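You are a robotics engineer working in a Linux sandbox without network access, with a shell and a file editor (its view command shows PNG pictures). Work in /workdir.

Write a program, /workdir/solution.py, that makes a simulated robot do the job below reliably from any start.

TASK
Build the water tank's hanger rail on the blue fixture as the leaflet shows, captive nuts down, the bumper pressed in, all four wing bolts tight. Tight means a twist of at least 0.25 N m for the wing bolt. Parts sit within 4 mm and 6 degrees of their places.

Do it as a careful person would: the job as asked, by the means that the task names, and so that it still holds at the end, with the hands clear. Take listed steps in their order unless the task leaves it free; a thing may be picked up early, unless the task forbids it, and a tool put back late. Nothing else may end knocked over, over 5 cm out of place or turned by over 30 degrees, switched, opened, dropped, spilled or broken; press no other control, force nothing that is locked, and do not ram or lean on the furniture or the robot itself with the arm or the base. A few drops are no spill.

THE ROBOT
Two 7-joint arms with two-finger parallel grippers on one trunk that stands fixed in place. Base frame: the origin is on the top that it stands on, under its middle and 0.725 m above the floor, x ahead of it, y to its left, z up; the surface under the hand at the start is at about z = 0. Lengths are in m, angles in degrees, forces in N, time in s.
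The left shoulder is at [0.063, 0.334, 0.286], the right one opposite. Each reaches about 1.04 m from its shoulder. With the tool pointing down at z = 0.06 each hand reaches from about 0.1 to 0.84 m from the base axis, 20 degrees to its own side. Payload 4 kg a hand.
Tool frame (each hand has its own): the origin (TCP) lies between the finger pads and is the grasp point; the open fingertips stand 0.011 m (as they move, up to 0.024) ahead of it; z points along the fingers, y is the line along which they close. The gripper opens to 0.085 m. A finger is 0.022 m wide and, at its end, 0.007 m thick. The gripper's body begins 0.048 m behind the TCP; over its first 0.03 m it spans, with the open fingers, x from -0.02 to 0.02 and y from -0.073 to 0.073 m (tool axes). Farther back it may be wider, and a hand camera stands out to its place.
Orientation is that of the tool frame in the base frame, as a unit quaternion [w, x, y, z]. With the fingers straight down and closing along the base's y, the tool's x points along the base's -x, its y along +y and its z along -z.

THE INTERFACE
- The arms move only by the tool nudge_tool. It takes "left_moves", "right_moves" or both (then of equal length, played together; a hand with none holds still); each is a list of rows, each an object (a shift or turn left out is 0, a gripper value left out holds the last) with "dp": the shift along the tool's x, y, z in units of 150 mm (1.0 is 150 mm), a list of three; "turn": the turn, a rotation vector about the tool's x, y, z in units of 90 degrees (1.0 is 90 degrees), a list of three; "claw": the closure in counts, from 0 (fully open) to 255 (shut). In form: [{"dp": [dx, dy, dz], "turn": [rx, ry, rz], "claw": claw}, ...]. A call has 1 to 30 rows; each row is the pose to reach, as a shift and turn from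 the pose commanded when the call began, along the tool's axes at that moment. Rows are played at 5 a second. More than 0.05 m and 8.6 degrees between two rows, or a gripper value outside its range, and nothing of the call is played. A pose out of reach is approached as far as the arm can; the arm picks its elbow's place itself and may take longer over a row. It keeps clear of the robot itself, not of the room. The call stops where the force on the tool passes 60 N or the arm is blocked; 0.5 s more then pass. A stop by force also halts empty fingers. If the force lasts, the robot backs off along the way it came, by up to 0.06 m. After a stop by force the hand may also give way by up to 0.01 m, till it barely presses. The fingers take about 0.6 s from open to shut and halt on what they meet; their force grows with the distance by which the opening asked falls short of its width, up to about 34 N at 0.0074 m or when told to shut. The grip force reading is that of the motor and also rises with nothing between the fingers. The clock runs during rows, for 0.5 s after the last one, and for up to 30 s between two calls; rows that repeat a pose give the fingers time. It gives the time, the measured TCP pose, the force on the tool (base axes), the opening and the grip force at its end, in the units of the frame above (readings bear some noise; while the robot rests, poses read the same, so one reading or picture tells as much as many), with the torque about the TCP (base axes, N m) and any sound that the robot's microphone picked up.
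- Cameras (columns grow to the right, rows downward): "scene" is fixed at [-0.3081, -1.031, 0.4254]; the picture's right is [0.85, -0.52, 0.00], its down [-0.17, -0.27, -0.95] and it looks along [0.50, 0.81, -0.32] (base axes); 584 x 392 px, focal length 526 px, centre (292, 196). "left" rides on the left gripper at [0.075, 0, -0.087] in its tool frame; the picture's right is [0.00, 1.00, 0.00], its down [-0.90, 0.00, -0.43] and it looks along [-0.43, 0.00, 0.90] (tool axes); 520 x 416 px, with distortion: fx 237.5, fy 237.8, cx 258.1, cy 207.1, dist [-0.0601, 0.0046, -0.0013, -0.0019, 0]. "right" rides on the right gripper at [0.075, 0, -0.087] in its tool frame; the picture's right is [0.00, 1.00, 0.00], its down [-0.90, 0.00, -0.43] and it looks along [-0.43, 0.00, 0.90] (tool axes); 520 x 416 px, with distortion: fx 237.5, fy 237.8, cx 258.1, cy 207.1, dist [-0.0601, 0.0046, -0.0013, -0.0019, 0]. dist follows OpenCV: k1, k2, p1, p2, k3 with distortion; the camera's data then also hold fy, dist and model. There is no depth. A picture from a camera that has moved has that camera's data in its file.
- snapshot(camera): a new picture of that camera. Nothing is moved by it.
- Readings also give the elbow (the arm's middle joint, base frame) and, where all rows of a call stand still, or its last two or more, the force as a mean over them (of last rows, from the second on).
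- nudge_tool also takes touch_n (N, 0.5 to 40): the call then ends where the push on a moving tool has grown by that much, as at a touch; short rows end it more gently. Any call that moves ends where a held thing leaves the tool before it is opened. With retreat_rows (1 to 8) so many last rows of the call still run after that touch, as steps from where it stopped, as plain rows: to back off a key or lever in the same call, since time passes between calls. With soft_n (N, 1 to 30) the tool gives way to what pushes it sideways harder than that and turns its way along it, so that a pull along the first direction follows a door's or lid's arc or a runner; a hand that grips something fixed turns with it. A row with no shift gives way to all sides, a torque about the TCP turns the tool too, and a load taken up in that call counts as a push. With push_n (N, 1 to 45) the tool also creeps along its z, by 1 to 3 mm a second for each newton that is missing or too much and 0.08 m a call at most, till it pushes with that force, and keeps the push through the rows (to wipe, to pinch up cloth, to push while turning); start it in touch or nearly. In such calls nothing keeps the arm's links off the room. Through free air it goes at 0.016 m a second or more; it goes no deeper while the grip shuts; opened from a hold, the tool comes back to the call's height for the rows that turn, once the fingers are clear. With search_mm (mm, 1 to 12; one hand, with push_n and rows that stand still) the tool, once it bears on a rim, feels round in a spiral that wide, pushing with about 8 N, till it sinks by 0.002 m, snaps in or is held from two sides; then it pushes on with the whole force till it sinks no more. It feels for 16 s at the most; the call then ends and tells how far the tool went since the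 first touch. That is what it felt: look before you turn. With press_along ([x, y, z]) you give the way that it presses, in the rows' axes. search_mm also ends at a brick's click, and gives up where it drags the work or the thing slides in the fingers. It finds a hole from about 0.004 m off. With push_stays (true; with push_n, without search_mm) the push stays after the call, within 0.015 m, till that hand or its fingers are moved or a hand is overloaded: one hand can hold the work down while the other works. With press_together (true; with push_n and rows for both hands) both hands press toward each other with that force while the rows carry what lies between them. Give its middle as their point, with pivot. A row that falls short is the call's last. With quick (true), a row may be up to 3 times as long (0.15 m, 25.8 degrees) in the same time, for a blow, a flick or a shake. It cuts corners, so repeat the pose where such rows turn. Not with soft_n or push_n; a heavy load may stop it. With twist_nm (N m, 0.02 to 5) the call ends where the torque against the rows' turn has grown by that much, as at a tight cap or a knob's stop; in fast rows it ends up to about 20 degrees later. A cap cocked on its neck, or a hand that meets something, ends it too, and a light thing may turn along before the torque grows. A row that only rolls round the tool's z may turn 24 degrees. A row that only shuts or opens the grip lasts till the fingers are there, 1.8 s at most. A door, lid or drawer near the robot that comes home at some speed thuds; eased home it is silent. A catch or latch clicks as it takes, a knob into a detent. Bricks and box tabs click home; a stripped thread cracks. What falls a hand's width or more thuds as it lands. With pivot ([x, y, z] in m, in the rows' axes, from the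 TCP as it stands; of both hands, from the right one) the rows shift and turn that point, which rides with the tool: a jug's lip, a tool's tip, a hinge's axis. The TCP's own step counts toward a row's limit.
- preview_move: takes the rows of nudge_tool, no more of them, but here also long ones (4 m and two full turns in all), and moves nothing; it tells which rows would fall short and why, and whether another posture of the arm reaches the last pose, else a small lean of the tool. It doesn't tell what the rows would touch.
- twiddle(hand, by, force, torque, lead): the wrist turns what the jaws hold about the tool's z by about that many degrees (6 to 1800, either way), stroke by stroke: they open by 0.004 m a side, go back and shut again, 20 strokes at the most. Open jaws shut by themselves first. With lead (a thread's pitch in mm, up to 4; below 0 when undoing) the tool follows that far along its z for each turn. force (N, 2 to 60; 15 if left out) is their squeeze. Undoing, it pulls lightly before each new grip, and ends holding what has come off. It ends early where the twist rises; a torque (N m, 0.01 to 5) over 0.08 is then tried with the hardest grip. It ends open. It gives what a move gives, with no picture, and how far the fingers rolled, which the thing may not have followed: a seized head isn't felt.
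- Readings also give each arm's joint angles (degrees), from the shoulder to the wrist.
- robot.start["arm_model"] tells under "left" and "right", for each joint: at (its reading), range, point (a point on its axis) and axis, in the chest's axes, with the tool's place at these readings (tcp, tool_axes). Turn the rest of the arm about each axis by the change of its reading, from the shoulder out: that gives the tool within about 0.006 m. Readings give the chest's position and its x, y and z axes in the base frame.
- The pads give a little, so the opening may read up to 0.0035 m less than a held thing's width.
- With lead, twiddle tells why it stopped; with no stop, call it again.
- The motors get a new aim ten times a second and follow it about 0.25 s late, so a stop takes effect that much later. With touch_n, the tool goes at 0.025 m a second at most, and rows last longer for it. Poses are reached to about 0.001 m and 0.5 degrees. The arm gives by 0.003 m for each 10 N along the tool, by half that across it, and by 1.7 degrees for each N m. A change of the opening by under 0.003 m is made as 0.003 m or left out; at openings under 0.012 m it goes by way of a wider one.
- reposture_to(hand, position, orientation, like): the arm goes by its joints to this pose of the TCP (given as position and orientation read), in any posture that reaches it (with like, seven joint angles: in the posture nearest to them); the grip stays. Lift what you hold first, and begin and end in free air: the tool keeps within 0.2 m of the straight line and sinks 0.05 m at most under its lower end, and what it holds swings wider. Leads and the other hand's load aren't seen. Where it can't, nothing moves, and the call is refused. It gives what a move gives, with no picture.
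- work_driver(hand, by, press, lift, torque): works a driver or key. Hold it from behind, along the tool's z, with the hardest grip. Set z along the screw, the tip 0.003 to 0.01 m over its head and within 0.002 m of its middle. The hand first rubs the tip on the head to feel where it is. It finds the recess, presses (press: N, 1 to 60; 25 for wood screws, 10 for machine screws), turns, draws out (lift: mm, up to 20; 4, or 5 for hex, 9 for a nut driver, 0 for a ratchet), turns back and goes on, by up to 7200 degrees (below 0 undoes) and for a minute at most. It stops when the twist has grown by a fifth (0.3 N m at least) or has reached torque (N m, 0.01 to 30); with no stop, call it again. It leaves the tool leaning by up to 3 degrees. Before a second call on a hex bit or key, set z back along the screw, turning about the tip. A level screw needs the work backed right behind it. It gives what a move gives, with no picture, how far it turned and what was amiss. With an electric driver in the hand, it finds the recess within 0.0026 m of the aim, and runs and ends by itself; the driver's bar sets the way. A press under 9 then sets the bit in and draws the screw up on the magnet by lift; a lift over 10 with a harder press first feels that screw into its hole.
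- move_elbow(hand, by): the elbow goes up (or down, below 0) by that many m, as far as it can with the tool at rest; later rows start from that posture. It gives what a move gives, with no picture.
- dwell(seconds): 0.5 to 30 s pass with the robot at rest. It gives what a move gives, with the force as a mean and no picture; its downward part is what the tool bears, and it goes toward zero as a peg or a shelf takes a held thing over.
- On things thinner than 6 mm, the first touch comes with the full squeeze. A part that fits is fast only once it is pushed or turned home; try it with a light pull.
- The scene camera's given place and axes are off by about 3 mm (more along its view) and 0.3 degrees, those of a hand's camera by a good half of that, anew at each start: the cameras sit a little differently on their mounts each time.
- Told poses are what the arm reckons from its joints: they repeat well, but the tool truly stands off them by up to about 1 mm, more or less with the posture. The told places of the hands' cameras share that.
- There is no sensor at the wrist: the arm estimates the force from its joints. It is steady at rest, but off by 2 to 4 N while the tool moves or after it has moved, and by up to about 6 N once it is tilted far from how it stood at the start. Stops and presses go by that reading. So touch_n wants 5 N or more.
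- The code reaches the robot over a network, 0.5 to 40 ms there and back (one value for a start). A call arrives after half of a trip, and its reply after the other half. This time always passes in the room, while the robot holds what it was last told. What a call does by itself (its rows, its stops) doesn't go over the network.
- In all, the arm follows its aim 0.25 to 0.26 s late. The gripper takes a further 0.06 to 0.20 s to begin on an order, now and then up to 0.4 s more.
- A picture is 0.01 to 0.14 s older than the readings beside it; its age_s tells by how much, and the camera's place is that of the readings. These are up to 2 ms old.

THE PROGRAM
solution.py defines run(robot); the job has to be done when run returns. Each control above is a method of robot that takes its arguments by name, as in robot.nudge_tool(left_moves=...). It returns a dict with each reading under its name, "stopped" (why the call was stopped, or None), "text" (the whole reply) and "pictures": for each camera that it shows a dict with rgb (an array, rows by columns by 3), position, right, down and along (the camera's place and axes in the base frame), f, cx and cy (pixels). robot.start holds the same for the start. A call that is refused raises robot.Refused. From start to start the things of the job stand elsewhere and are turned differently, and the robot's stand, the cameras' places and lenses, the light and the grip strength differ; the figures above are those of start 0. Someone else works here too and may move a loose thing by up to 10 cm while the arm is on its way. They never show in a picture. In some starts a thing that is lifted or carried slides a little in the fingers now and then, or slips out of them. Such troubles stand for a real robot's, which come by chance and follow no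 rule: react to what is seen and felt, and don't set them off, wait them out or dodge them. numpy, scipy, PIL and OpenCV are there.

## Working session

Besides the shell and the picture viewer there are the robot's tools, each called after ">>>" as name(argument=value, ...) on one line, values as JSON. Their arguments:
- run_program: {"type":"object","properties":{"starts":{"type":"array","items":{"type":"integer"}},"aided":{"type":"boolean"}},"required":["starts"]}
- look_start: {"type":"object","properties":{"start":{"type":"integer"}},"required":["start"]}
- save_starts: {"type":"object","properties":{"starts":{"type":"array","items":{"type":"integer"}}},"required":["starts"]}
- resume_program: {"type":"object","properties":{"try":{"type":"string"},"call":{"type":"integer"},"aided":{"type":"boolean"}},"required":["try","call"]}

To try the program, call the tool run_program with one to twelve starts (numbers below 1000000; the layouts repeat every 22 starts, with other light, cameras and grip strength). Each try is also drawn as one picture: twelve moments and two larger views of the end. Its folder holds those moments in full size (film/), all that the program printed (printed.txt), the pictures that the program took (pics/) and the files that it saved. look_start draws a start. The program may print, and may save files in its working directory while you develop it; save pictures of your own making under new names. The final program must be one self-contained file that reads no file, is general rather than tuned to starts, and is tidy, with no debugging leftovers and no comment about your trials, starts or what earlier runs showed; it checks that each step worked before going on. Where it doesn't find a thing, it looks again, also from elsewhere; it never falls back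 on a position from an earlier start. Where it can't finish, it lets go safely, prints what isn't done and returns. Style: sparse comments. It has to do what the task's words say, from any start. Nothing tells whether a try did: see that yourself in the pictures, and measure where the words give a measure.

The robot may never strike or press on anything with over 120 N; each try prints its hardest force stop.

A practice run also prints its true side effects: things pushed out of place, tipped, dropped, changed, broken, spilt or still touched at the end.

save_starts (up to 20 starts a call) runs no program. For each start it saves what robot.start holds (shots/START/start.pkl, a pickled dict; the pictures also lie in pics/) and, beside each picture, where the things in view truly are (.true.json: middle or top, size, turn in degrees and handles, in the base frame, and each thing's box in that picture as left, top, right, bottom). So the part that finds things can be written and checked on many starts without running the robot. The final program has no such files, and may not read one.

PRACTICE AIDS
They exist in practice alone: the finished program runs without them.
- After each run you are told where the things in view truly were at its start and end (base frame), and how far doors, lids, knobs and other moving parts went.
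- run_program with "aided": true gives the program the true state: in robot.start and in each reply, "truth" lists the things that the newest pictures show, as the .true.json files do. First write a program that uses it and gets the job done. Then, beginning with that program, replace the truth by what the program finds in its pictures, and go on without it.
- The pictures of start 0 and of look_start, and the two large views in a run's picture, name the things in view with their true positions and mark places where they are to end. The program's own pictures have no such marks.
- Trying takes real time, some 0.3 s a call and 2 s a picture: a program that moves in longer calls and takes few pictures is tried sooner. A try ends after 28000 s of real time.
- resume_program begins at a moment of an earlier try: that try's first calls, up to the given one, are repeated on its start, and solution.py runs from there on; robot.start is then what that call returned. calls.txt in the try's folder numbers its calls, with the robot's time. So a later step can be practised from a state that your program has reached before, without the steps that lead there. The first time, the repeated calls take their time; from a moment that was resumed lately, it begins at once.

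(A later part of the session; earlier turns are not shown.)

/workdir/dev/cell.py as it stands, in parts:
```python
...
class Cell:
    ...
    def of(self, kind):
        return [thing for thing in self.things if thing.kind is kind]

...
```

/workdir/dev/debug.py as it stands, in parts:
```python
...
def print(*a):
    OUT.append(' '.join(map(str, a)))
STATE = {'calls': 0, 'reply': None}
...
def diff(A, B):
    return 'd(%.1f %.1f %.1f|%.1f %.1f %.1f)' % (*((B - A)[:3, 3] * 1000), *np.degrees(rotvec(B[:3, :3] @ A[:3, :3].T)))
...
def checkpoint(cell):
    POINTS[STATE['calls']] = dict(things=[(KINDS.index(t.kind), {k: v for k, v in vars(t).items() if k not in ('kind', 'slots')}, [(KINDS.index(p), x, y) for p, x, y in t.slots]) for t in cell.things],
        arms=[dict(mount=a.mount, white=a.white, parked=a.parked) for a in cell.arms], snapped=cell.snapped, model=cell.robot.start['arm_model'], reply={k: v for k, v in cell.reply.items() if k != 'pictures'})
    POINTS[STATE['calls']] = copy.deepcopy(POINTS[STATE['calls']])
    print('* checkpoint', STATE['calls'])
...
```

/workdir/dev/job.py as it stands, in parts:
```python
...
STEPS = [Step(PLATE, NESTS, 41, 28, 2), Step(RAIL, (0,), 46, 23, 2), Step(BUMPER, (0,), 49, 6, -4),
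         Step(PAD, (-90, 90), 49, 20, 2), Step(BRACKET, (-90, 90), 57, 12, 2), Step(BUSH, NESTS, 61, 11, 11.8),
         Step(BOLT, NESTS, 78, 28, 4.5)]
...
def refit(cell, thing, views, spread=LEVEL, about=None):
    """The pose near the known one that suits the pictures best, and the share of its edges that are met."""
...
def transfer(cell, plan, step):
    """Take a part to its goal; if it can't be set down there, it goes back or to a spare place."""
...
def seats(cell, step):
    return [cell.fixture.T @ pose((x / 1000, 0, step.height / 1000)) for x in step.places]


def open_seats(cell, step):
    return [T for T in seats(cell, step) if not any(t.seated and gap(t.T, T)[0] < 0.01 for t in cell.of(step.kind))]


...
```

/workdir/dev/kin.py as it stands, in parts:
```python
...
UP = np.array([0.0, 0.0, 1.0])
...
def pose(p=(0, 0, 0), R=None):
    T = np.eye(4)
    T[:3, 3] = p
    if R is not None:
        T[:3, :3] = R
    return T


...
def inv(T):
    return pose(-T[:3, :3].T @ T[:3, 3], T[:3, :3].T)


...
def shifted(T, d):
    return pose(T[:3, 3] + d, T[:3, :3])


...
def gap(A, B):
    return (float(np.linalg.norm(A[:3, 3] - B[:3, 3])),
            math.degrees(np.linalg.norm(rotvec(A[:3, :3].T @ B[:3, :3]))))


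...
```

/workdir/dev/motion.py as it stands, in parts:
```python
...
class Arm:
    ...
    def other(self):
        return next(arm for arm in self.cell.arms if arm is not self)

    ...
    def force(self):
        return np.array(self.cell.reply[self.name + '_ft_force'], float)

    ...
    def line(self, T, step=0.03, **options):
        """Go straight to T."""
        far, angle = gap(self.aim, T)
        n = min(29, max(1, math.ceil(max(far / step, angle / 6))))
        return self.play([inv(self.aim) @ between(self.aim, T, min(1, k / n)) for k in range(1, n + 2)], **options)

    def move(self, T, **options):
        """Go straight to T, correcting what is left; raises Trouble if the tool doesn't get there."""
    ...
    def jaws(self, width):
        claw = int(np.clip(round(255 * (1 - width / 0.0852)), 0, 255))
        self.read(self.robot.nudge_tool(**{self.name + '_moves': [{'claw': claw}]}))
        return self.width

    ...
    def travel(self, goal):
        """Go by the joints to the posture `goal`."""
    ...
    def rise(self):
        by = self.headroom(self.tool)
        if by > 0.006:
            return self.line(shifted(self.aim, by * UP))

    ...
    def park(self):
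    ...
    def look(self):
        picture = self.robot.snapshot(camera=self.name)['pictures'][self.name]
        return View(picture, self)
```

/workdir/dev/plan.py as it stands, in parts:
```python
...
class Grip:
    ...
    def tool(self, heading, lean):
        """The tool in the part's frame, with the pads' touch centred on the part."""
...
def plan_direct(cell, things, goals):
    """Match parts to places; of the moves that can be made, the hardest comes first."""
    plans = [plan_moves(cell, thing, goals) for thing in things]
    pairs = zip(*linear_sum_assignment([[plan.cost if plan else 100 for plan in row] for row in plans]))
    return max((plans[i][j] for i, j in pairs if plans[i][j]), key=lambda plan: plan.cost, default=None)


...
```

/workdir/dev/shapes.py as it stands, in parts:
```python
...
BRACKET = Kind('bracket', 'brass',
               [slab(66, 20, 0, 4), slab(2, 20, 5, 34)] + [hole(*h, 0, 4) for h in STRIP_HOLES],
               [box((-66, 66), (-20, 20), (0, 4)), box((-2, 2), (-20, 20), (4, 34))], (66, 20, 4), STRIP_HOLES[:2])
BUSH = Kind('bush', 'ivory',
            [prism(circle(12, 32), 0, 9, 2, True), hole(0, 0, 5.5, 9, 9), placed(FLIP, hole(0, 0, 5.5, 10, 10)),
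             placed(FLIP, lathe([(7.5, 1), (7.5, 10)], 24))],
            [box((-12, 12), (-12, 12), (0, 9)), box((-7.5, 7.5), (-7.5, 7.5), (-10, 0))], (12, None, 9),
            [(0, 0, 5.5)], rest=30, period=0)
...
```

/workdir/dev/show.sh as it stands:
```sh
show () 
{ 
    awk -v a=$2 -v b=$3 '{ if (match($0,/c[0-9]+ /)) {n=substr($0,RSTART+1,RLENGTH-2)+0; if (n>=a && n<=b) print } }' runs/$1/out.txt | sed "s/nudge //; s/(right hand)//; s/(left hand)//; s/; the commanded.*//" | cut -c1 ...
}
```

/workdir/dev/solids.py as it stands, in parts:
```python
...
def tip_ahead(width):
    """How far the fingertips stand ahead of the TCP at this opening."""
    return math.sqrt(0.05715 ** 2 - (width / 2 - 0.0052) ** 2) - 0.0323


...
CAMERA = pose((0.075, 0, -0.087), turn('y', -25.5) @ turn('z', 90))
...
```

```bash
cd /workdir; cat dev/jolt.py; grep -n "heard" runs/036_start102/out.txt | cut -c1-220; . dev/show.sh; show 036_start102 655 696 135 | grep -v "repos\|refit br"
```

```text
import pickle,sys,glob,re,numpy as np
for f in sorted(sum([glob.glob('/workdir/runs/%s*/log.pkl'%p) for p in sys.argv[1:]],[])):
    try: L=pickle.load(open(f,'rb'))
    except Exception as e: continue
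    out=open(f.replace('log.pkl','out.txt')).read().split('\n')
    plans=[(int(re.search(r'\[c(\d+)',o).group(1)),o.split('] ')[1][:34]+o[o.find(' to '):][:22]) for o in out if '] plan ' in o]
    prev=None
    for i,l in enumerate(L):
        T=l['truth']
        if not T: continue
        on=[x for x in T if abs(x['centre'][0]-.21)<.02 and .033<x['centre'][2]<.08 and min(abs(x['centre'][1]-.215),abs(x['centre'][1]+.185))<.15 and 'board' not in x['name'] and not ('bolt' in x['name'] and x['centre'][2]<.05)]
        if prev:
            ch=[]
            for p in prev:
                c=[x for x in T if x['name']==p['name']]
                if not c: continue
                x=min(c,key=lambda x:np.linalg.norm(np.array(x['centre'])-p['centre']))
                d=np.linalg.norm(np.array(x['centre'])-p['centre'])*1000; dy=abs((x['yaw']-p['yaw']+90)%180-90)
                if d<30 and (d>1.5 or dy>3): ch.append('%s %.0f/%.0f'%(p['name'].split()[-1],d,dy))
                elif d>30 and any(x['centre'][2]<.03 and x['tilt']>20 for x in c): ch.append(p['name'].split()[-1]+' GONE')
            if ch and l['call']<max(p[0] for p in plans)+30:
                print(f.split('/')[3],'p%d c%d'%(i,l['call']),[p for p in plans if p[0]<l['call']][-1][1],'|',ch)
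        prev=on
171:  heard key 'snap'
172:  c179 t425 nudge r {'push_n': 45} p[211.0, 216.6, 73.4] f[-4.0, -17.0, 45.0] m[-0.48, 0.15, -0.09] w24.1 g39  heard: snap
700:  c682 t1377 nudge r  p[210.3, 344.2, 134.1] f[1.0, -2.0, -2.0] m[0.43, 0.29, -0.09] w22.0 g40  heard: thud, thud, thud
  c655 t1344 r  p[319.7, -480.1, 305.5] f[1.0, 0.0, -1.0] m[-0.12, 0.24, -0.25] w40.3 g0  
  c658 t1351 r  p[209.6, 170.5, 131.3] f[-0.0, -1.0, 1.0] m[0.08, 0.03, -0.12] w40.3 g0  
* [c659 p125] refit bush (210.7 170.9 61.0|75.0 t0.0) d(0.8 0.8 0.0|0.0 0.0 0.0) met 0.97 n69 truth-est[0.3 -0.9 0.5 y-7 t0]
  c660 t1352 r  p[210.2, 171.1, 108.7] f[0.0, -1.0, -1.0] m[0.04, 0.2, 0.0] w40.3 g0  
  c661 t1354 r {'touch_n': 10} p[210.5, 170.7, 86.5] f[-0.0, 0.0, 1.0] m[0.01, -0.01, 0.01] w40.3 g0  
  c662 t1355 r  p[210.5, 170.7, 86.6] f[-0.0, 0.0, 1.0] m[0.01, 0.01, 0.02] w22.0 g39  
  c663 t1356 r  p[210.7, 170.8, 132.5] f[-0.0, -0.0, -2.0] m[-0.03, 0.16, -0.08] w22.0 g39  
  c664 t1357 r  p[210.9, 170.7, 155.5] f[-0.0, -1.0, -1.0] m[0.09, 0.03, 0.03] w22.0 g39  
  c666 t1359 r  p[209.5, 170.2, 131.4] f[0.0, 0.0, 0.0] m[0.1, 0.16, -0.11] w22.0 g38  
  c668 t1361 r {'touch_n': 10} p[210.6, 170.0, 98.2] f[0.0, 0.0, 0.0] m[-0.07, 0.23, -0.11] w22.0 g39  
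  c669 t1362 r  p[210.6, 170.0, 98.2] f[0.0, 0.0, 0.0] m[-0.07, 0.21, -0.11] w33.1 g0  
  c670 t1364 r  p[210.9, 169.7, 132.1] f[0.0, 0.0, -2.0] m[-0.13, 0.15, -0.16] w33.1 g0  
* [c671 p127] refit bush (210.4 170.0 60.1|75.0 t1.0) d(0.5 -0.1 -0.9|0.3 -1.0 -0.0) met 0.97 n69 truth-est[-0.4 -1.0 1.4 y-8 t0]
* [c671 p127] plan bush right lean 30 grip 24 from (209.8 350.1 61.0|165.0 t0.0) to (209.8 350.1 61.0|165.0 t0.0) cost 2.6
  c672 t1365 r  p[210.9, 169.7, 131.9] f[0.0, 0.0, -2.0] m[-0.14, 0.16, -0.15] w40.3 g0  
  c673 t1366 r  p[211.1, 169.6, 139.9] f[1.0, -0.0, -2.0] m[-0.04, 0.2, -0.2] w40.3 g0  
  c677 t1371 r  p[210.2, 344.2, 133.4] f[1.0, -4.0, -1.0] m[0.53, 0.38, 0.04] w40.3 g0  
* [c678 p128] refit bush (210.2 350.0 61.0|165.0 t0.0) d(0.3 -0.0 0.0|0.0 0.0 0.0) met 0.94 n63 truth-est[-0.2 -1.0 0.5 y-0 t0]
  c679 t1372 r  p[210.7, 344.0, 111.2] f[1.0, -3.0, -0.0] m[0.52, 0.18, -0.11] w40.3 g0  
  c680 t1374 r {'touch_n': 10} p[210.4, 344.3, 89.0] f[1.0, -3.0, -0.0] m[0.32, 0.28, -0.03] w40.3 g0  
  c681 t1375 r  p[210.5, 344.3, 89.2] f[2.0, -3.0, 1.0] m[0.28, 0.38, 0.06] w22.0 g39  
  c682 t1377 r  p[210.3, 344.2, 134.1] f[1.0, -2.0, -2.0] m[0.43, 0.29, -0.09] w22.0 g40  heard: thud, thud, thud
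  c683 t1378 r  p[210.3, 344.4, 158.3] f[2.0, -2.0, 0.0] m[0.16, 0.42, 0.09] w22.0 g39  
  c685 t1380 r  p[210.2, 344.5, 134.0] f[1.0, -3.0, -0.0] m[0.3, 0.2, 0.1] w22.0 g39  
  c687 t1382 r {'touch_n': 10} p[209.9, 344.9, 102.4] f[2.0, -2.0, 0.0] m[0.33, 0.44, -0.01] w22.0 g39  
  c688 t1383 r  p[209.9, 345.0, 102.5] f[2.0, -2.0, 0.0] m[0.3, 0.46, 0.01] w33.1 g0  
  c689 t1384 r  p[209.4, 344.9, 133.9] f[2.0, -2.0, -1.0] m[0.4, 0.43, 0.15] w33.1 g0  
* [c690 p130] refit bush (209.7 351.0 60.6|165.1 t4.3) d(-0.1 0.9 -0.4|-3.6 -2.4 -0.0) met 1.00 n50 truth-est[0.3 -2.0 0.9 y-7 t1]
* [c690 p130] plan bush right lean 30 grip 24 from (209.9 260.1 61.0|90.0 t0.0) to (209.9 260.1 61.0|90.0 t0.0) cost 2.6
  c691 t1385 r  p[209.5, 345.0, 133.9] f[2.0, -2.0, -1.0] m[0.41, 0.4, 0.15] w40.3 g0  
  c692 t1386 r  p[210.3, 345.4, 143.3] f[1.0, -3.0, -1.0] m[0.65, 0.18, 0.15] w40.3 g0  
  c694 t1389 r  p[209.8, 254.2, 134.2] f[0.0, -2.0, 1.0] m[0.23, 0.24, -0.05] w40.3 g0  
* [c695 p131] refit bush (209.7 256.7 61.0|90.0 t0.0) d(-0.1 -3.4 0.0|0.0 0.0 0.0) met 0.30 n61 truth-est[-0.7 3.3 -0.5 y7 t0]
* [c695 p131] TROUBLE a bush is not where it should be
  c696 t1390 l  p[162.8, 612.1, 305.6] f[0.0, -0.0, -0.0] m[0.18, 0.02, 0.06] w45.2 g0  
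```

```bash
cd /workdir; grep -n checkpoint runs/036_start101/out.txt | sed -n 8,16p; grep -n checkpoint runs/036_start102/out.txt | sed -n 8,16p;  grep -n DROP runs/036_start10?/out.txt | head -1; cat > dev/x1.py <<'E'

def bush_truth(p):
    return min((t for t in STATE['truth'] if 'bush' in t['name']), key=lambda t: np.linalg.norm(t['centre'] - p))
def resumed(cell):
    step = STEPS[5]
    rng = np.random.default_rng(2)
    while open_seats(cell, step) and sum(t.seated for t in cell.of(BUSH)) < 3:
        plan = plan_direct(cell, [t for t in cell.of(BUSH) if not t.seated], open_seats(cell, step))
        transfer(cell, plan, step._replace(drop=14)); plan.thing.seated = True
    checkpoint(cell)
    things = [t for t in cell.of(BUSH) if t.seated]
    for rnd in range(6):
        thing = things[rnd % 3]
        seat = min(seats(cell, step), key=lambda T: gap(T, thing.T)[0])
        global LEANS
        LEANS = (0,)
        thing.T = seat
        plan = plan_direct(cell, [thing], [seat])
        if not plan: continue
        arm = plan.arm; arm.other.park(); arm.jaws(0.04); arm.travel(plan.start)
        R = (seat @ plan.hold)[:3, :3]
        def over(p): return pose(p + 0.15 * UP - R @ CAMERA[:3, 3], R)
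        arm.move(over(seat[:3, 3]))
        v = arm.look()
        holder = min(cell.of(BRACKET), key=lambda t: gap(t.T, seat)[0])
        T, met = refit(cell, holder, [v], (1.5, 1.5, 0.7, 0, 0, 1))
        hole = T @ inv(holder.T) @ seat; hole[2, 3] = seat[2, 3]
        print('* HOLE', diff(seat, hole), met)
        for n in range(24):
            t = bush_truth(seat[:3, 3])
            if np.linalg.norm(t['centre'] - seat[:3, 3]) > 0.008: print('* GONE', t); return
            if t['tilt'] > 3:
                arm.jaws(0)
                top = pose(hole[:3, 3] + (0.009 + tip_ahead(0)) * UP, R)
                arm.move(shifted(top, 0.012 * UP))
                arm.line(shifted(top, 0.001 * UP), step=0.002, touch_n=6)
                f, z = arm.force[2], arm.tool[2, 3] - top[2, 3]
                arm.line(shifted(top, 0.02 * UP))
                print('* PRESS from', t['tilt'], 'to', bush_truth(seat[:3, 3])['tilt'], 'f %.0f z %.1f' % (f, z * 1000), [x['tilt'] for x in STATE['truth'] if 'bush' in x['name']])
            arm.jaws(0.036)
            arm.move(over(seat[:3, 3] + 0.009 * UP), step=0.045)
            thing.T = seat
            T, met = refit(cell, thing, [arm.look()], (1.5, 1.5, 0, 0, 0, 0))
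            aim = T @ plan.hold
            arm.move(shifted(aim, 0.04 * UP), step=0.045)
            arm.move(aim, step=0.015)
            arm.jaws(0)
            carried = inv(plan.hold); carried[[0, 2], 3] = (inv(arm.tool) @ T)[[0, 2], 3]
            h, r, a = rng.choice([11, 13.5, 16, 20]), rng.choice([0, 0.7, 1.4, 2.0]), rng.uniform(0, 6.28)
            arm.move(shifted(aim, h / 1000 * UP), step=0.007)
            d = np.array([np.cos(a), np.sin(a), 0]) * r / 1000
            arm.move(shifted(hole @ inv(carried), d + h / 1000 * UP))
            real = (arm.tool @ carried - hole)[:2, 3] * 1000
            arm.jaws(0.033)
            arm.line(shifted(arm.aim, 0.02 * UP))
            t = bush_truth(seat[:3, 3])
            print('* DROP h %.1f off %.1f %.1f seatedwas %.1f %.1f tilt %d' % (h, *real, *((T - hole)[:2, 3] * 1000), t['tilt']), [x['tilt'] for x in STATE['truth'] if 'bush' in x['name']], np.round((t['centre'] - hole[:3, 3]) * 1000, 1))
        arm.rise()
E
```

```text
174:* checkpoint 188
201:* checkpoint 209
218:* checkpoint 222
229:* checkpoint 242
251:* checkpoint 260
285:* checkpoint 293
306:* checkpoint 310
333:* checkpoint 337
425:* checkpoint 418
200:* checkpoint 202
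214:* checkpoint 214
246:* checkpoint 246
260:* checkpoint 256
274:* checkpoint 279
296:* checkpoint 297
326:* checkpoint 326
427:* checkpoint 416
553:* checkpoint 551
runs/036_start101/out.txt:351:* DROP lean -30 drop 11.8 off [0.1 0.2] seen d(0.6 0.6 -1.0|-0.2 -0.5 -0.0) met 0.80 truth [0.8 0.3 0. ] tilt 0
```

```bash
cd /workdir; ls; wc -l dev/*.py; cat dev/mk.sh; cat dev/x1.py
```

```text
dev
pics
runs
shots
show.py
solution.py
start0
    56 dev/base.py
   201 dev/cell.py
    96 dev/debug.py
    14 dev/dr.py
    38 dev/drop.py
    16 dev/fake.py
    37 dev/geo.py
   473 dev/job.py
    23 dev/jolt.py
   158 dev/kin.py
    12 dev/mont.py
   276 dev/motion.py
   219 dev/plan.py
    14 dev/pops.py
     7 dev/pv.py
   141 dev/search.py
   156 dev/shapes.py
    90 dev/solids.py
    10 dev/sub.py
    46 dev/te.py
    20 dev/th.py
     4 dev/th2.py
     6 dev/tl.py
    59 dev/tp.py
    21 dev/ts.py
    24 dev/ts2.py
    14 dev/ts3.py
    65 dev/tv.py
   250 dev/vision.py
    58 dev/x1.py
    44 dev/xbase.py
  2648 total
#!/bin/bash
cd /workdir; cat dev/{kin,solids,shapes,vision,search,motion,plan,cell,job,debug}.py "$@" > solution.py; python3 -c "
import solution" && rm -rf __pycache__

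def bush_truth(p):
    return min((t for t in STATE['truth'] if 'bush' in t['name']), key=lambda t: np.linalg.norm(t['centre'] - p))
def resumed(cell):
    step = STEPS[5]
    rng = np.random.default_rng(2)
    while open_seats(cell, step) and sum(t.seated for t in cell.of(BUSH)) < 3:
        plan = plan_direct(cell, [t for t in cell.of(BUSH) if not t.seated], open_seats(cell, step))
        transfer(cell, plan, step._replace(drop=14)); plan.thing.seated = True
    checkpoint(cell)
    things = [t for t in cell.of(BUSH) if t.seated]
    for rnd in range(6):
        thing = things[rnd % 3]
        seat = min(seats(cell, step), key=lambda T: gap(T, thing.T)[0])
        global LEANS
        LEANS = (0,)
        thing.T = seat
        plan = plan_direct(cell, [thing], [seat])
        if not plan: continue
        arm = plan.arm; arm.other.park(); arm.jaws(0.04); arm.travel(plan.start)
        R = (seat @ plan.hold)[:3, :3]
        def over(p): return pose(p + 0.15 * UP - R @ CAMERA[:3, 3], R)
        arm.move(over(seat[:3, 3]))
        v = arm.look()
        holder = min(cell.of(BRACKET), key=lambda t: gap(t.T, seat)[0])
        T, met = refit(cell, holder, [v], (1.5, 1.5, 0.7, 0, 0, 1))
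        hole = T @ inv(holder.T) @ seat; hole[2, 3] = seat[2, 3]
        print('* HOLE', diff(seat, hole), met)
        for n in range(24):
            t = bush_truth(seat[:3, 3])
            if np.linalg.norm(t['centre'] - seat[:3, 3]) > 0.008: print('* GONE', t); return
            if t['tilt'] > 3:
                arm.jaws(0)
                top = pose(hole[:3, 3] + (0.009 + tip_ahead(0)) * UP, R)
                arm.move(shifted(top, 0.012 * UP))
                arm.line(shifted(top, 0.001 * UP), step=0.002, touch_n=6)
                f, z = arm.force[2], arm.tool[2, 3] - top[2, 3]
                arm.line(shifted(top, 0.02 * UP))
                print('* PRESS from', t['tilt'], 'to', bush_truth(seat[:3, 3])['tilt'], 'f %.0f z %.1f' % (f, z * 1000), [x['tilt'] for x in STATE['truth'] if 'bush' in x['name']])
            arm.jaws(0.036)
            arm.move(over(seat[:3, 3] + 0.009 * UP), step=0.045)
            thing.T = seat
            T, met = refit(cell, thing, [arm.look()], (1.5, 1.5, 0, 0, 0, 0))
            aim = T @ plan.hold
            arm.move(shifted(aim, 0.04 * UP), step=0.045)
            arm.move(aim, step=0.015)
            arm.jaws(0)
            carried = inv(plan.hold); carried[[0, 2], 3] = (inv(arm.tool) @ T)[[0, 2], 3]
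            h, r, a = rng.choice([11, 13.5, 16, 20]), rng.choice([0, 0.7, 1.4, 2.0]), rng.uniform(0, 6.28)
            arm.move(shifted(aim, h / 1000 * UP), step=0.007)
            d = np.array([np.cos(a), np.sin(a), 0]) * r / 1000
            arm.move(shifted(hole @ inv(carried), d + h / 1000 * UP))
            real = (arm.tool @ carried - hole)[:2, 3] * 1000
            arm.jaws(0.033)
            arm.line(shifted(arm.aim, 0.02 * UP))
            t = bush_truth(seat[:3, 3])
            print('* DROP h %.1f off %.1f %.1f seatedwas %.1f %.1f tilt %d' % (h, *real, *((T - hole)[:2, 3] * 1000), t['tilt']), [x['tilt'] for x in STATE['truth'] if 'bush' in x['name']], np.round((t['centre'] - hole[:3, 3]) * 1000, 1))
        arm.rise()
```

```bash
cd /workdir; cat dev/job.py
```

```text
# ---------------------------------------------------------------- handling

# The leaflet's steps: the kind, its places along the fixture, the height of its seat, how far above
# the seat it first meets something, and from how far above it is let go (mm).
Step = collections.namedtuple('Step', 'kind places height entry drop')
STEPS = [Step(PLATE, NESTS, 41, 28, 2), Step(RAIL, (0,), 46, 23, 2), Step(BUMPER, (0,), 49, 6, -4),
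         Step(PAD, (-90, 90), 49, 20, 2), Step(BRACKET, (-90, 90), 57, 12, 2), Step(BUSH, NESTS, 61, 11, 11.8),
         Step(BOLT, NESTS, 78, 28, 4.5)]
SOCKETS = {BUMPER: RAIL, BUSH: BRACKET, BOLT: BUSH}
PITCH = 0.0015
WIDE_REACH, CLOSE_REACH = (6, 4, 3, 2, 1.5, 1.5), (2, 1.5, 1.5)


class Stuck(Exception):
    """The job can't go on."""


def refit(cell, thing, views, spread=LEVEL, about=None):
    """The pose near the known one that suits the pictures best, and the share of its edges that are met."""
    kind, views = thing.kind, [cell.seen_by(view, thing) for view in views]
    spread = spread if kind.period or tilt_of(thing.T) > 10 else spread[:5] + (0,)
    widest = np.argsort(spread, kind='stable')[-3:]
    grid = [(1.5 * s, 0.7 if k < 3 else 1) if k in widest else (0, 0) for k, s in enumerate(spread)]
    starts = (thing.T, WIDE_REACH), (thing.T, CLOSE_REACH), (hunt(kind, thing.T, views, grid, about), CLOSE_REACH)
    fits = [fit(kind, T, views, spread, reaches, about) for T, reaches in starts]
    T, met, shown = max(fits, key=lambda f: f[1] - 10 * gap(f[0], thing.T)[0])
    note('refit', thing, T, met, shown)
    return T, met


def confirm(cell, thing, view):
    """Correct where a part lies; raises Trouble if it isn't about where it was."""
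    upright = tilt_of(thing.T) < 0.5
    spread = (3, 3, 1, 2, 2, 8) if view.arm.other.held else LEVEL if upright else (2, 2, 0.5, 1, 1, 2)
    T, met = refit(cell, thing, [view], spread, pose(apply(thing.T, thing.kind.middle)))
    far, angle = gap(T, thing.T)
    if met < (0.6 if upright and not view.arm.other.held else 0.45):
        thing.lost = True
        raise Trouble(f'a {thing.kind.name} is not where it should be')
    thing.T = T
    if (far > 0.006 or angle > 8) and not view.arm.other.held:
        raise Trouble(f'a {thing.kind.name} has shifted')


def seek(cell, thing):
    """Find a part that was moved or has slipped from the fingers, however it lies."""
    kind, last = thing.kind, apply(thing.T, thing.kind.middle)
    known = [other for other in cell.things if not other.lost]
    y = cell.fixture.T[1, 3]
    stations = [np.array([x, y + dy, 0]) for x in (0.1, 0.32) for dy in (-0.45, -0.22, 0, 0.22, 0.45)]
    for point in [last * (1, 1, 0)] + sorted(stations, key=lambda station: np.linalg.norm(station - last)):
        views = cell.views_round(point, 0.3)
        hints = [locate(kind, views, known, middle) for middle in suspects(kind, views, known, point, 10)]
        hints.append(locate(kind, views, known, last, [thing.T]))
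        tried, found = [], []
        for T, met in sorted(hints, key=lambda hint: -hint[1]):
            middle = apply(T, kind.middle)
            if met < 0.42 or len(tried) == 3 or any(np.linalg.norm(middle - other) < 0.015 for other in tried):
                continue
            note('suspect', kind, T, met, len(views))
            tried.append(middle)
            close = cell.views_round(middle, max(0.17 + 0.7 * kind.half.max(), 0.24 - middle[2]))
            found.append(locate(kind, close if len(close) > 1 else close + views, known, middle, [T]))
            note('found', kind, *found[-1], len(close))
            if found[-1][1] > 0.7:
                break
        T, met = max(found, key=lambda f: f[1], default=(None, 0))
        if met > 0.55:
            thing.T, thing.lost = T, False
            return
    raise Stuck(f'a {kind.name} was not found again')


def take(cell, plan):
    """Grip a part, on the table or in the other hand, and lift it a little."""
    thing, arm, grip = plan.thing, plan.arm, plan.grip
    giver = arm.other if arm.other.held else None
    if not giver:
        arm.other.park()
    arm.jaws(grip.wide)
    arm.travel(plan.start)
    arm.move(shifted(thing.T @ plan.hold, HOVER * UP))
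    confirm(cell, thing, arm.look())
    aim = thing.T @ plan.hold
    arm.move(shifted(aim, 0.022 * way_up(aim)))
    try:
        arm.move(aim, step=0.004, touch_n=10)
        if not -0.004 < arm.jaws(0) - grip.width < 0.0025 or arm.width < 0.002:
            raise Trouble(f'the fingers missed a {thing.kind.name}')
    except Trouble:
        thing.lost = not giver
        arm.jaws(grip.wide)
        arm.line(shifted(arm.tool, HOVER * way_up(aim)), step=0.015)
        raise
    carried = inv(plan.hold)
    carried[[0, 2], 3] = (inv(arm.tool) @ thing.T)[[0, 2], 3]
    if giver:
        giver.release(giver.span + 0.012)
    arm.held, arm.carried, arm.span = thing, carried, grip.width
    arm.move(shifted(arm.aim, HOVER * UP), step=0.015)
    if giver:
        giver.line(giver.tool @ pose((0, 0, -0.06)))
        giver.park()


def check_hold(cell, plan, view, doubt):
    """See whether the held part has slid in the fingers, and allow for it."""
    thing, arm = plan.thing, plan.arm
    pads = apply(thing.T, (plan.grip.along, 0, (plan.grip.low + plan.grip.high) / 2))
    about = flat(*pads, math.degrees(math.atan2(view.tool[0, 1], -view.tool[1, 1])))
    shown = Thing(SQUEEZED_PAD, thing.T) if thing.kind is PAD else thing
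    _, before = refit(cell, shown, [view], (0.7, 0.7, 0.7, 0, 1, 0), about)
    T, met = refit(cell, shown, [view], (3, 0.7, 5, 0, 5, 0) if doubt else (0.7, 0.7, 5, 0, 1, 0), about)
    far, angle = gap(T, thing.T)
    plain = met > before + 0.2 and far > 0.0025 and thing.kind is not BOLT
    if met > 0.7 and (plain or doubt and met > before + 0.08):
        note('SLID', thing.kind.name, far, angle)
        thing.T, arm.carried = T, inv(view.tool) @ T


def socket_offset(cell, plan, view):
    """How far the hole that a part goes into lies off its nominal place."""
    holders = [thing for thing in cell.of(SOCKETS.get(plan.thing.kind)) if thing.seated]
    if not holders or plan.goal[2, 3] < 0.045:
        return np.zeros(3)
    holder = min(holders, key=lambda thing: gap(thing.T, plan.goal)[0])
    T, met = refit(cell, holder, [view], (1.5, 1.5, 0, 0, 0, 1))
    if holder.kind is BUSH and not holder.trusted and (met < 0.65 or gap(T, holder.T)[0] > 0.0022):
        holder.seated, holder.lost, holder.trusted = False, True, True
        raise Trouble('a bush is not in its place')
    return (T @ inv(holder.T) @ plan.goal - plan.goal)[:3, 3] if met > 0.7 else np.zeros(3)


def nut_offset(cell, goal):
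    """How far the nut under a bolt's seat was seen off its nominal place."""
    offsets = [(plate.seen - goal[:3, 3]) * (1, 1, 0) for plate in cell.of(PLATE) if plate.seated]
    return next((0.7 * offset for offset in offsets if np.linalg.norm(offset) < 0.004), np.zeros(3))


def lower(arm, aim, socket, entry, drop):
    """Bring the held part down by way of its socket toward the tool pose `aim`; it feels for the hole if it catches."""
    arm.move(shifted(aim, socket + (drop if drop > entry else entry + 0.004) * UP), step=0.005, touch_n=10)
    if drop < entry:
        arm.line(shifted(aim, drop * UP), step=0.002, touch_n=8)
    note('short', arm.tool[2, 3] - aim[2, 3])
    if arm.tool[2, 3] - aim[2, 3] < max(drop + 0.002, 0.0017):
        return True
    arm.press(10, search_mm=4)
    note('searched', arm.tool[2, 3] - aim[2, 3])
    return arm.tool[2, 3] - aim[2, 3] < np.clip(entry - 0.003, 0.004, 0.009)


def put(cell, plan, entry, drop):
    """Set the held part down at its goal and see that it lies there."""
    thing, arm = plan.thing, plan.arm
    arm.travel(plan.end)
    for attempt in range(3):
        arm.move(shifted(plan.goal @ inv(arm.carried), max(HOVER, entry + 0.02) * UP))
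        view = arm.look()
        check_hold(cell, plan, view, attempt > 0)
        socket = socket_offset(cell, plan, view)
        final = nut_offset(cell, plan.goal) if thing.kind is BOLT else socket
        if lower(arm, shifted(plan.goal, final) @ inv(arm.carried), socket - final, entry, drop):
            break
    else:
        raise Trouble(f'a {thing.kind.name} does not go into its place')
    if thing.kind is BUMPER and plan.goal[2, 3] > 0.045:
        arm.press(45, 8)
    arm.release(plan.grip.loose)
    thing.T = plan.goal
    arm.line(shifted(arm.aim, (HOVER - max(drop, 0)) * UP), step=0.015)
    if not lies_right(cell, thing, [arm.look()]) and not lies_right(cell, thing, cell.views_round(thing.T[:3, 3], 0.2)):
        thing.lost = True
        raise Trouble(f'a {thing.kind.name} does not lie right')


def lies_right(cell, thing, views):
    """Whether the pictures show a part level at the place where it is thought to be."""
    sway = min(6, math.degrees(0.002 / thing.kind.half.max()))
    T, met = refit(cell, thing, views, (2, 2, 1.5, sway, sway, 2), pose(apply(thing.T, thing.kind.middle)))
    thing.seen = T[:3, 3]
    return met > 0.6 and in_seat(thing.kind, T, [thing.T])


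def transfer(cell, plan, step):
    """Take a part to its goal; if it can't be set down there, it goes back or to a spare place."""
    thing, source = plan.thing, plan.thing.T
    try:
        take(cell, plan)
        put(cell, plan, step.entry / 1000, (-4 if thing.strayed and step.kind in SOCKETS else step.drop) / 1000)
    except Trouble as why:
        thing.failed.append((plan.arm.name, plan.lean))
        if plan.arm.held:
            note('BACK', why)
            ways = (plan_put(plan, T, cell.obstacles(thing)) for T in cell.spare_places(thing))
            back = min(filter(None, ways), key=lambda p: gap(p.goal, source)[0], default=None)
            put(cell, back or plan._replace(goal=source, end=plan.start), 0.03, -0.004)
        raise


def hand_over(cell, pick, plan, step):
    """Turn a part upright with one hand and take it on with the other."""
    thing, arm, source = pick.thing, pick.arm, pick.thing.T
    try:
        take(cell, pick)
        arm.travel(pick.end)
        arm.move(pick.goal @ inv(arm.carried))
        transfer(cell, plan, step)
    except Trouble:
        thing.failed.append((arm.name, pick.lean))
        if arm.held:
            arm.other.park()
            arm.travel(pick.start)
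            arm.move(shifted(source @ pick.hold, HOVER * UP))
            arm.line(source @ pick.hold, step=0.004, touch_n=8)
            arm.release(pick.grip.wide)
            thing.lost = True
        raise


def draw_clear(cell, draw):
    thing, arm = draw.thing, draw.arm
    arm.other.park()
    arm.jaws(draw.width)
    arm.travel(draw.start)
    arm.move(shifted(draw.tool, HOVER * UP))
    was = thing.T
    confirm(cell, thing, arm.look())
    aim = shifted(draw.tool, thing.T[:3, 3] - was[:3, 3])
    arm.move(shifted(aim, 0.022 * UP))
    arm.move(aim, step=0.004, touch_n=10)
    arm.line(shifted(aim, draw.shift), step=0.004, touch_n=15)
    way = draw.shift / np.linalg.norm(draw.shift)
    thing.T = shifted(thing.T, way * max(0, (arm.tool - aim)[:3, 3] @ way - 0.004))
    arm.move(shifted(arm.tool, 0.08 * UP - 0.01 * way), step=0.015)
    view = arm.look()
    thing.T = hunt(thing.kind, thing.T, [view], [(12, 2), (12, 2), (0, 0), (0, 0), (0, 0), (24, 3)])
    confirm(cell, thing, view)


def seats(cell, step):
    return [cell.fixture.T @ pose((x / 1000, 0, step.height / 1000)) for x in step.places]


def open_seats(cell, step):
    return [T for T in seats(cell, step) if not any(t.seated and gap(t.T, T)[0] < 0.01 for t in cell.of(step.kind))]


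def in_seat(kind, T, places):
    """Whether a part at T sits in one of these seats."""
    askew = [abs(wrap(yaw_of(T) - yaw_of(S), 180)) if kind.period and kind is not BOLT else 0 for S in places]
    return any(np.linalg.norm((T - S)[:2, 3]) < 0.0035 and abs(T[2, 3] - S[2, 3]) < 0.0032 and max(off, tilt_of(T)) < 5
               for S, off in zip(places, askew))


def move_one(cell, step):
    """Make one move toward filling a step's seats."""
    goals = open_seats(cell, step)
    loose = [thing for thing in cell.of(step.kind) if not thing.seated]
    for thing in loose:
        if thing.lost:
            seek(cell, thing)
            thing.seated, thing.strayed, thing.seen = in_seat(step.kind, thing.T, goals), True, thing.T[:3, 3]
            return
    for things in ([thing for thing in loose if thing.strayed], loose):
        plan = things and plan_direct(cell, things, goals)
        for thing in things:
            plan = plan or plan_relay(cell, thing, goals)
        if plan:
            note('plan', plan.thing, plan)
            transfer(cell, plan, step)
            plan.thing.seated = in_seat(step.kind, plan.goal, goals)
            return
        for thing in things:
            both = tilt_of(thing.T) > 35 and plan_hand_over(cell, thing, goals)
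            if both:
                note('plan', thing, both[0]), note('relay', thing, both[1])
                hand_over(cell, *both, step)
                thing.seated = in_seat(step.kind, both[1].goal, goals)
                return
    for thing in loose:
        draw = not cell.slots(step.kind) and plan_draw(cell, thing, goals)
        if draw:
            note('draw', thing.kind.name, thing.T, draw.arm.name, draw.tool, np.round(draw.shift, 3))
            return draw_clear(cell, draw)
    raise Stuck(f'there is no way to handle a {step.kind.name}')


def inspect(cell, things):
    """Look over seated parts again from several sides; one that isn't seen in its seat is taken for lost."""
    views = cell.views_round(np.mean([thing.T[:3, 3] for thing in things], 0), 0.24)
    for thing in things:
        if not lies_right(cell, thing, views) and not lies_right(cell, thing, cell.views_round(thing.T[:3, 3], 0.18)):
            thing.seated, thing.lost = False, True


def advance(cell):
    """Work on the first step that isn't finished."""
    step = next(step for step in STEPS if open_seats(cell, step))
    move_one(cell, step)
    if len(step.places) > 1 and not open_seats(cell, step):
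        inspect(cell, cell.of(step.kind))


def persist(cell, tries, done, action, what):
    """Repeat an action, whatever trouble it meets, till its work is done."""
    for _ in range(tries):
        if done():
            return
        checkpoint(cell)
        try:
            action()
        except Trouble as why:
            note('TROUBLE', why)
            if any(arm.held for arm in cell.arms):
                raise Stuck(str(why))
    if not done():
        raise Stuck(what)


def press_bumper(cell):
    """Push on the bumper with shut fingers."""
    bumper = cell.of(BUMPER)[0]
    tools = [pose(bumper.T[:3, 3] + (0.017 + tip_ahead(0)) * UP, pointing_down(yaw)) for yaw in ROUND]
    stances = [(best_stance(arm, tools, 0, cell.obstacles(bumper), arm.joints), arm) for arm in cell.arms]
    if not any(stance for stance, _ in stances):
        raise Stuck('the bumper is out of reach')
    (_, k, above), arm = min((s for s in stances if s[0]), key=lambda s: s[0][0])
    arm.other.park()
    arm.jaws(0)
    arm.travel(above)
    arm.move(shifted(tools[k], 0.005 * UP))
    arm.line(shifted(tools[k], -0.006 * UP), step=0.002, touch_n=8)
    arm.press(45, 10)
    arm.line(shifted(arm.tool, HOVER * UP), step=0.015)


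class Strokes:
    """A hand over a wing bolt that turns it clockwise, from the heading `first` on for half a turn at a time."""

    def __init__(self, arm, first, bolt):
        self.arm, self.first, self.bolt = arm, first, bolt

    def turned(self):
        return 90 - wrap(yaw_of(self.arm.tool) - self.first + 90)

    def tool(self, turned, above=0.0):
        return flat(*self.bolt.T[:3, 3] + (above + 0.0005) * UP, self.first - turned) @ GRIPS[BOLT][0].tool(0, 0)

    def swing(self, turned, above=0.0):
        """Turn the open hand, and bring it back over the bolt."""
        if self.arm.roll(turned - self.turned()):
            raise Trouble('the hand met something beside a wing bolt')
        self.arm.move(self.tool(turned, above))

    def come_down(self, cell):
        bolt, arm = self.bolt, self.arm
        self.swing((self.first - yaw_of(bolt.T)) % 180, HOVER)
        views = [cell.seen_by(arm.look(), bolt)]
        guesses = [hunt(BOLT, bolt.T @ flat(0, 0, 0, yaw), views, [(1, 1), (1, 1), (4, 2), (0, 0), (0, 0), (15, 5)])
                   for yaw in range(0, 180, 30)]
        T, met, _ = max((fit(BOLT, T, views, (1, 1, 2, 1, 1, 5)) for T in guesses), key=lambda f: f[1])
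        note('wings', T, met)
        if met < 0.5:
            bolt.seated, bolt.lost = False, True
            raise Trouble('a wing bolt is not in its place')
        turned = (self.first - yaw_of(T)) % 180
        self.swing(turned, HOVER)
        arm.move(self.tool(turned), step=0.005, touch_n=10)

    def grip(self):
        """Shut on the wings; fingers that meet the hub go a little higher."""
        for _ in range(4):
            if not 0.008 < self.arm.jaws(0) < 0.02:
                break
            self.arm.jaws(0.025)
            self.bolt.T = shifted(self.bolt.T, 0.002 * UP)
            self.arm.move(self.tool(self.turned()))
        if not 0.002 < self.arm.width < 0.008:
            raise Trouble('the fingers missed the wings of a bolt')

    def run_down(self):
        """Turn the wings till they resist."""
        bolt, arm = self.bolt, self.arm
        lag = 0.0
        for _ in range(26):
            self.grip()
            height, before = arm.tool[2, 3], self.turned()
            if lag > 0.0025:
                # The thread hasn't taken: feel for the nut.
                bolt.T, lag = shifted(bolt.T, lag * UP), 0.0
                arm.press(10, search_mm=2)
            stopped = arm.roll(180 - before, twist_nm=0.4, push_n=4)
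            lead, sunk = PITCH * (self.turned() - before) / 360, height - arm.tool[2, 3]
            lag = max(0.0, lag + 0.8 * lead - sunk)
            bolt.T = flat(*bolt.T[:3, 3] - max(lead, sunk - 0.001) * UP, yaw_of(arm.tool))
            if stopped:
                arm.roll(5)
                note('twist', arm.torque[2], arm.tool, bolt.T)
                if arm.torque[2] > 0.5:
                    return
            if self.turned() > 168:
                arm.jaws(SWEEP)
                self.swing(self.turned() - 180)
        raise Trouble('a wing bolt turns without getting tight')


def tighten(cell, bolt):
    seat = min(seats(cell, STEPS[-1]), key=lambda T: gap(T, bolt.T)[0])
    bolt.T = flat(*(seat[:3, 3] + nut_offset(cell, seat))[:2], bolt.T[2, 3], yaw_of(bolt.T))
    plan = plan_strokes(cell, bolt)
    if not plan:
        raise Stuck('a wing bolt is out of reach')
    arm, first, above = plan
    arm.other.park()
    arm.jaws(GRIPS[BOLT][0].wide)
    arm.travel(above)
    strokes = Strokes(arm, first, bolt)
    try:
        strokes.come_down(cell)
        strokes.run_down()
    finally:
        arm.jaws(max(arm.width + 0.01, GRIPS[BOLT][0].wide))
        arm.rise()
    if bolt.T[2, 3] > 0.074:
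        raise Trouble('a wing bolt binds before it is down')
    bolt.tight = True


def build(cell):
    for step in STEPS:
        persist(cell, 3 * len(step.places) + 12, lambda: not open_seats(cell, step), lambda: advance(cell),
                f'a {step.kind.name} would not go into its place')
        if step.kind is BUMPER:
            persist(cell, 3, lambda: cell.snapped, lambda: press_bumper(cell), 'the bumper does not snap in')
    for bolt in sorted(cell.of(BOLT), key=lambda bolt: abs(bolt.T[1, 3] - cell.fixture.T[1, 3])):
        persist(cell, 3, lambda: bolt.tight, lambda: tighten(cell, bolt), 'a wing bolt does not get tight')


def stand_clear(cell):
    """Set down whatever is still held, and take the hands away."""
    for arm in cell.arms:
        with contextlib.suppress(Trouble, cell.robot.Refused):
            if arm.held:
                arm.line(shifted(arm.tool, -arm.tool[2, 3] * UP), step=0.005, touch_n=8)
            arm.release(max(arm.width + 0.012, 0.02))
            arm.rise()
    for arm in cell.arms:
        with contextlib.suppress(Trouble, cell.robot.Refused):
            arm.park()


def left_undone(cell):
    missing = [(step.kind.name, len(step.places) - sum(t.seated for t in cell.of(step.kind))) for step in STEPS]
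    out = [f'{count} x {name} not in place' for name, count in missing if count]
    if not cell.snapped:
        out.append('bumper not pressed in')
    loose = len(NESTS) - sum(bolt.tight for bolt in cell.of(BOLT))
    return out + ([f'{loose} x wing bolt not tight'] if loose else [])


def run(robot):
    cell = Cell(robot)
    try:
        cell.survey()
        build(cell)
    except (Stuck, Trouble, robot.Refused) as why:
        print('Stopped:', why)
    stand_clear(cell)
    undone = left_undone(cell)
    print('Not done: ' + '; '.join(undone) if undone else 'The hanger rail is built and its bolts are tight.')
```

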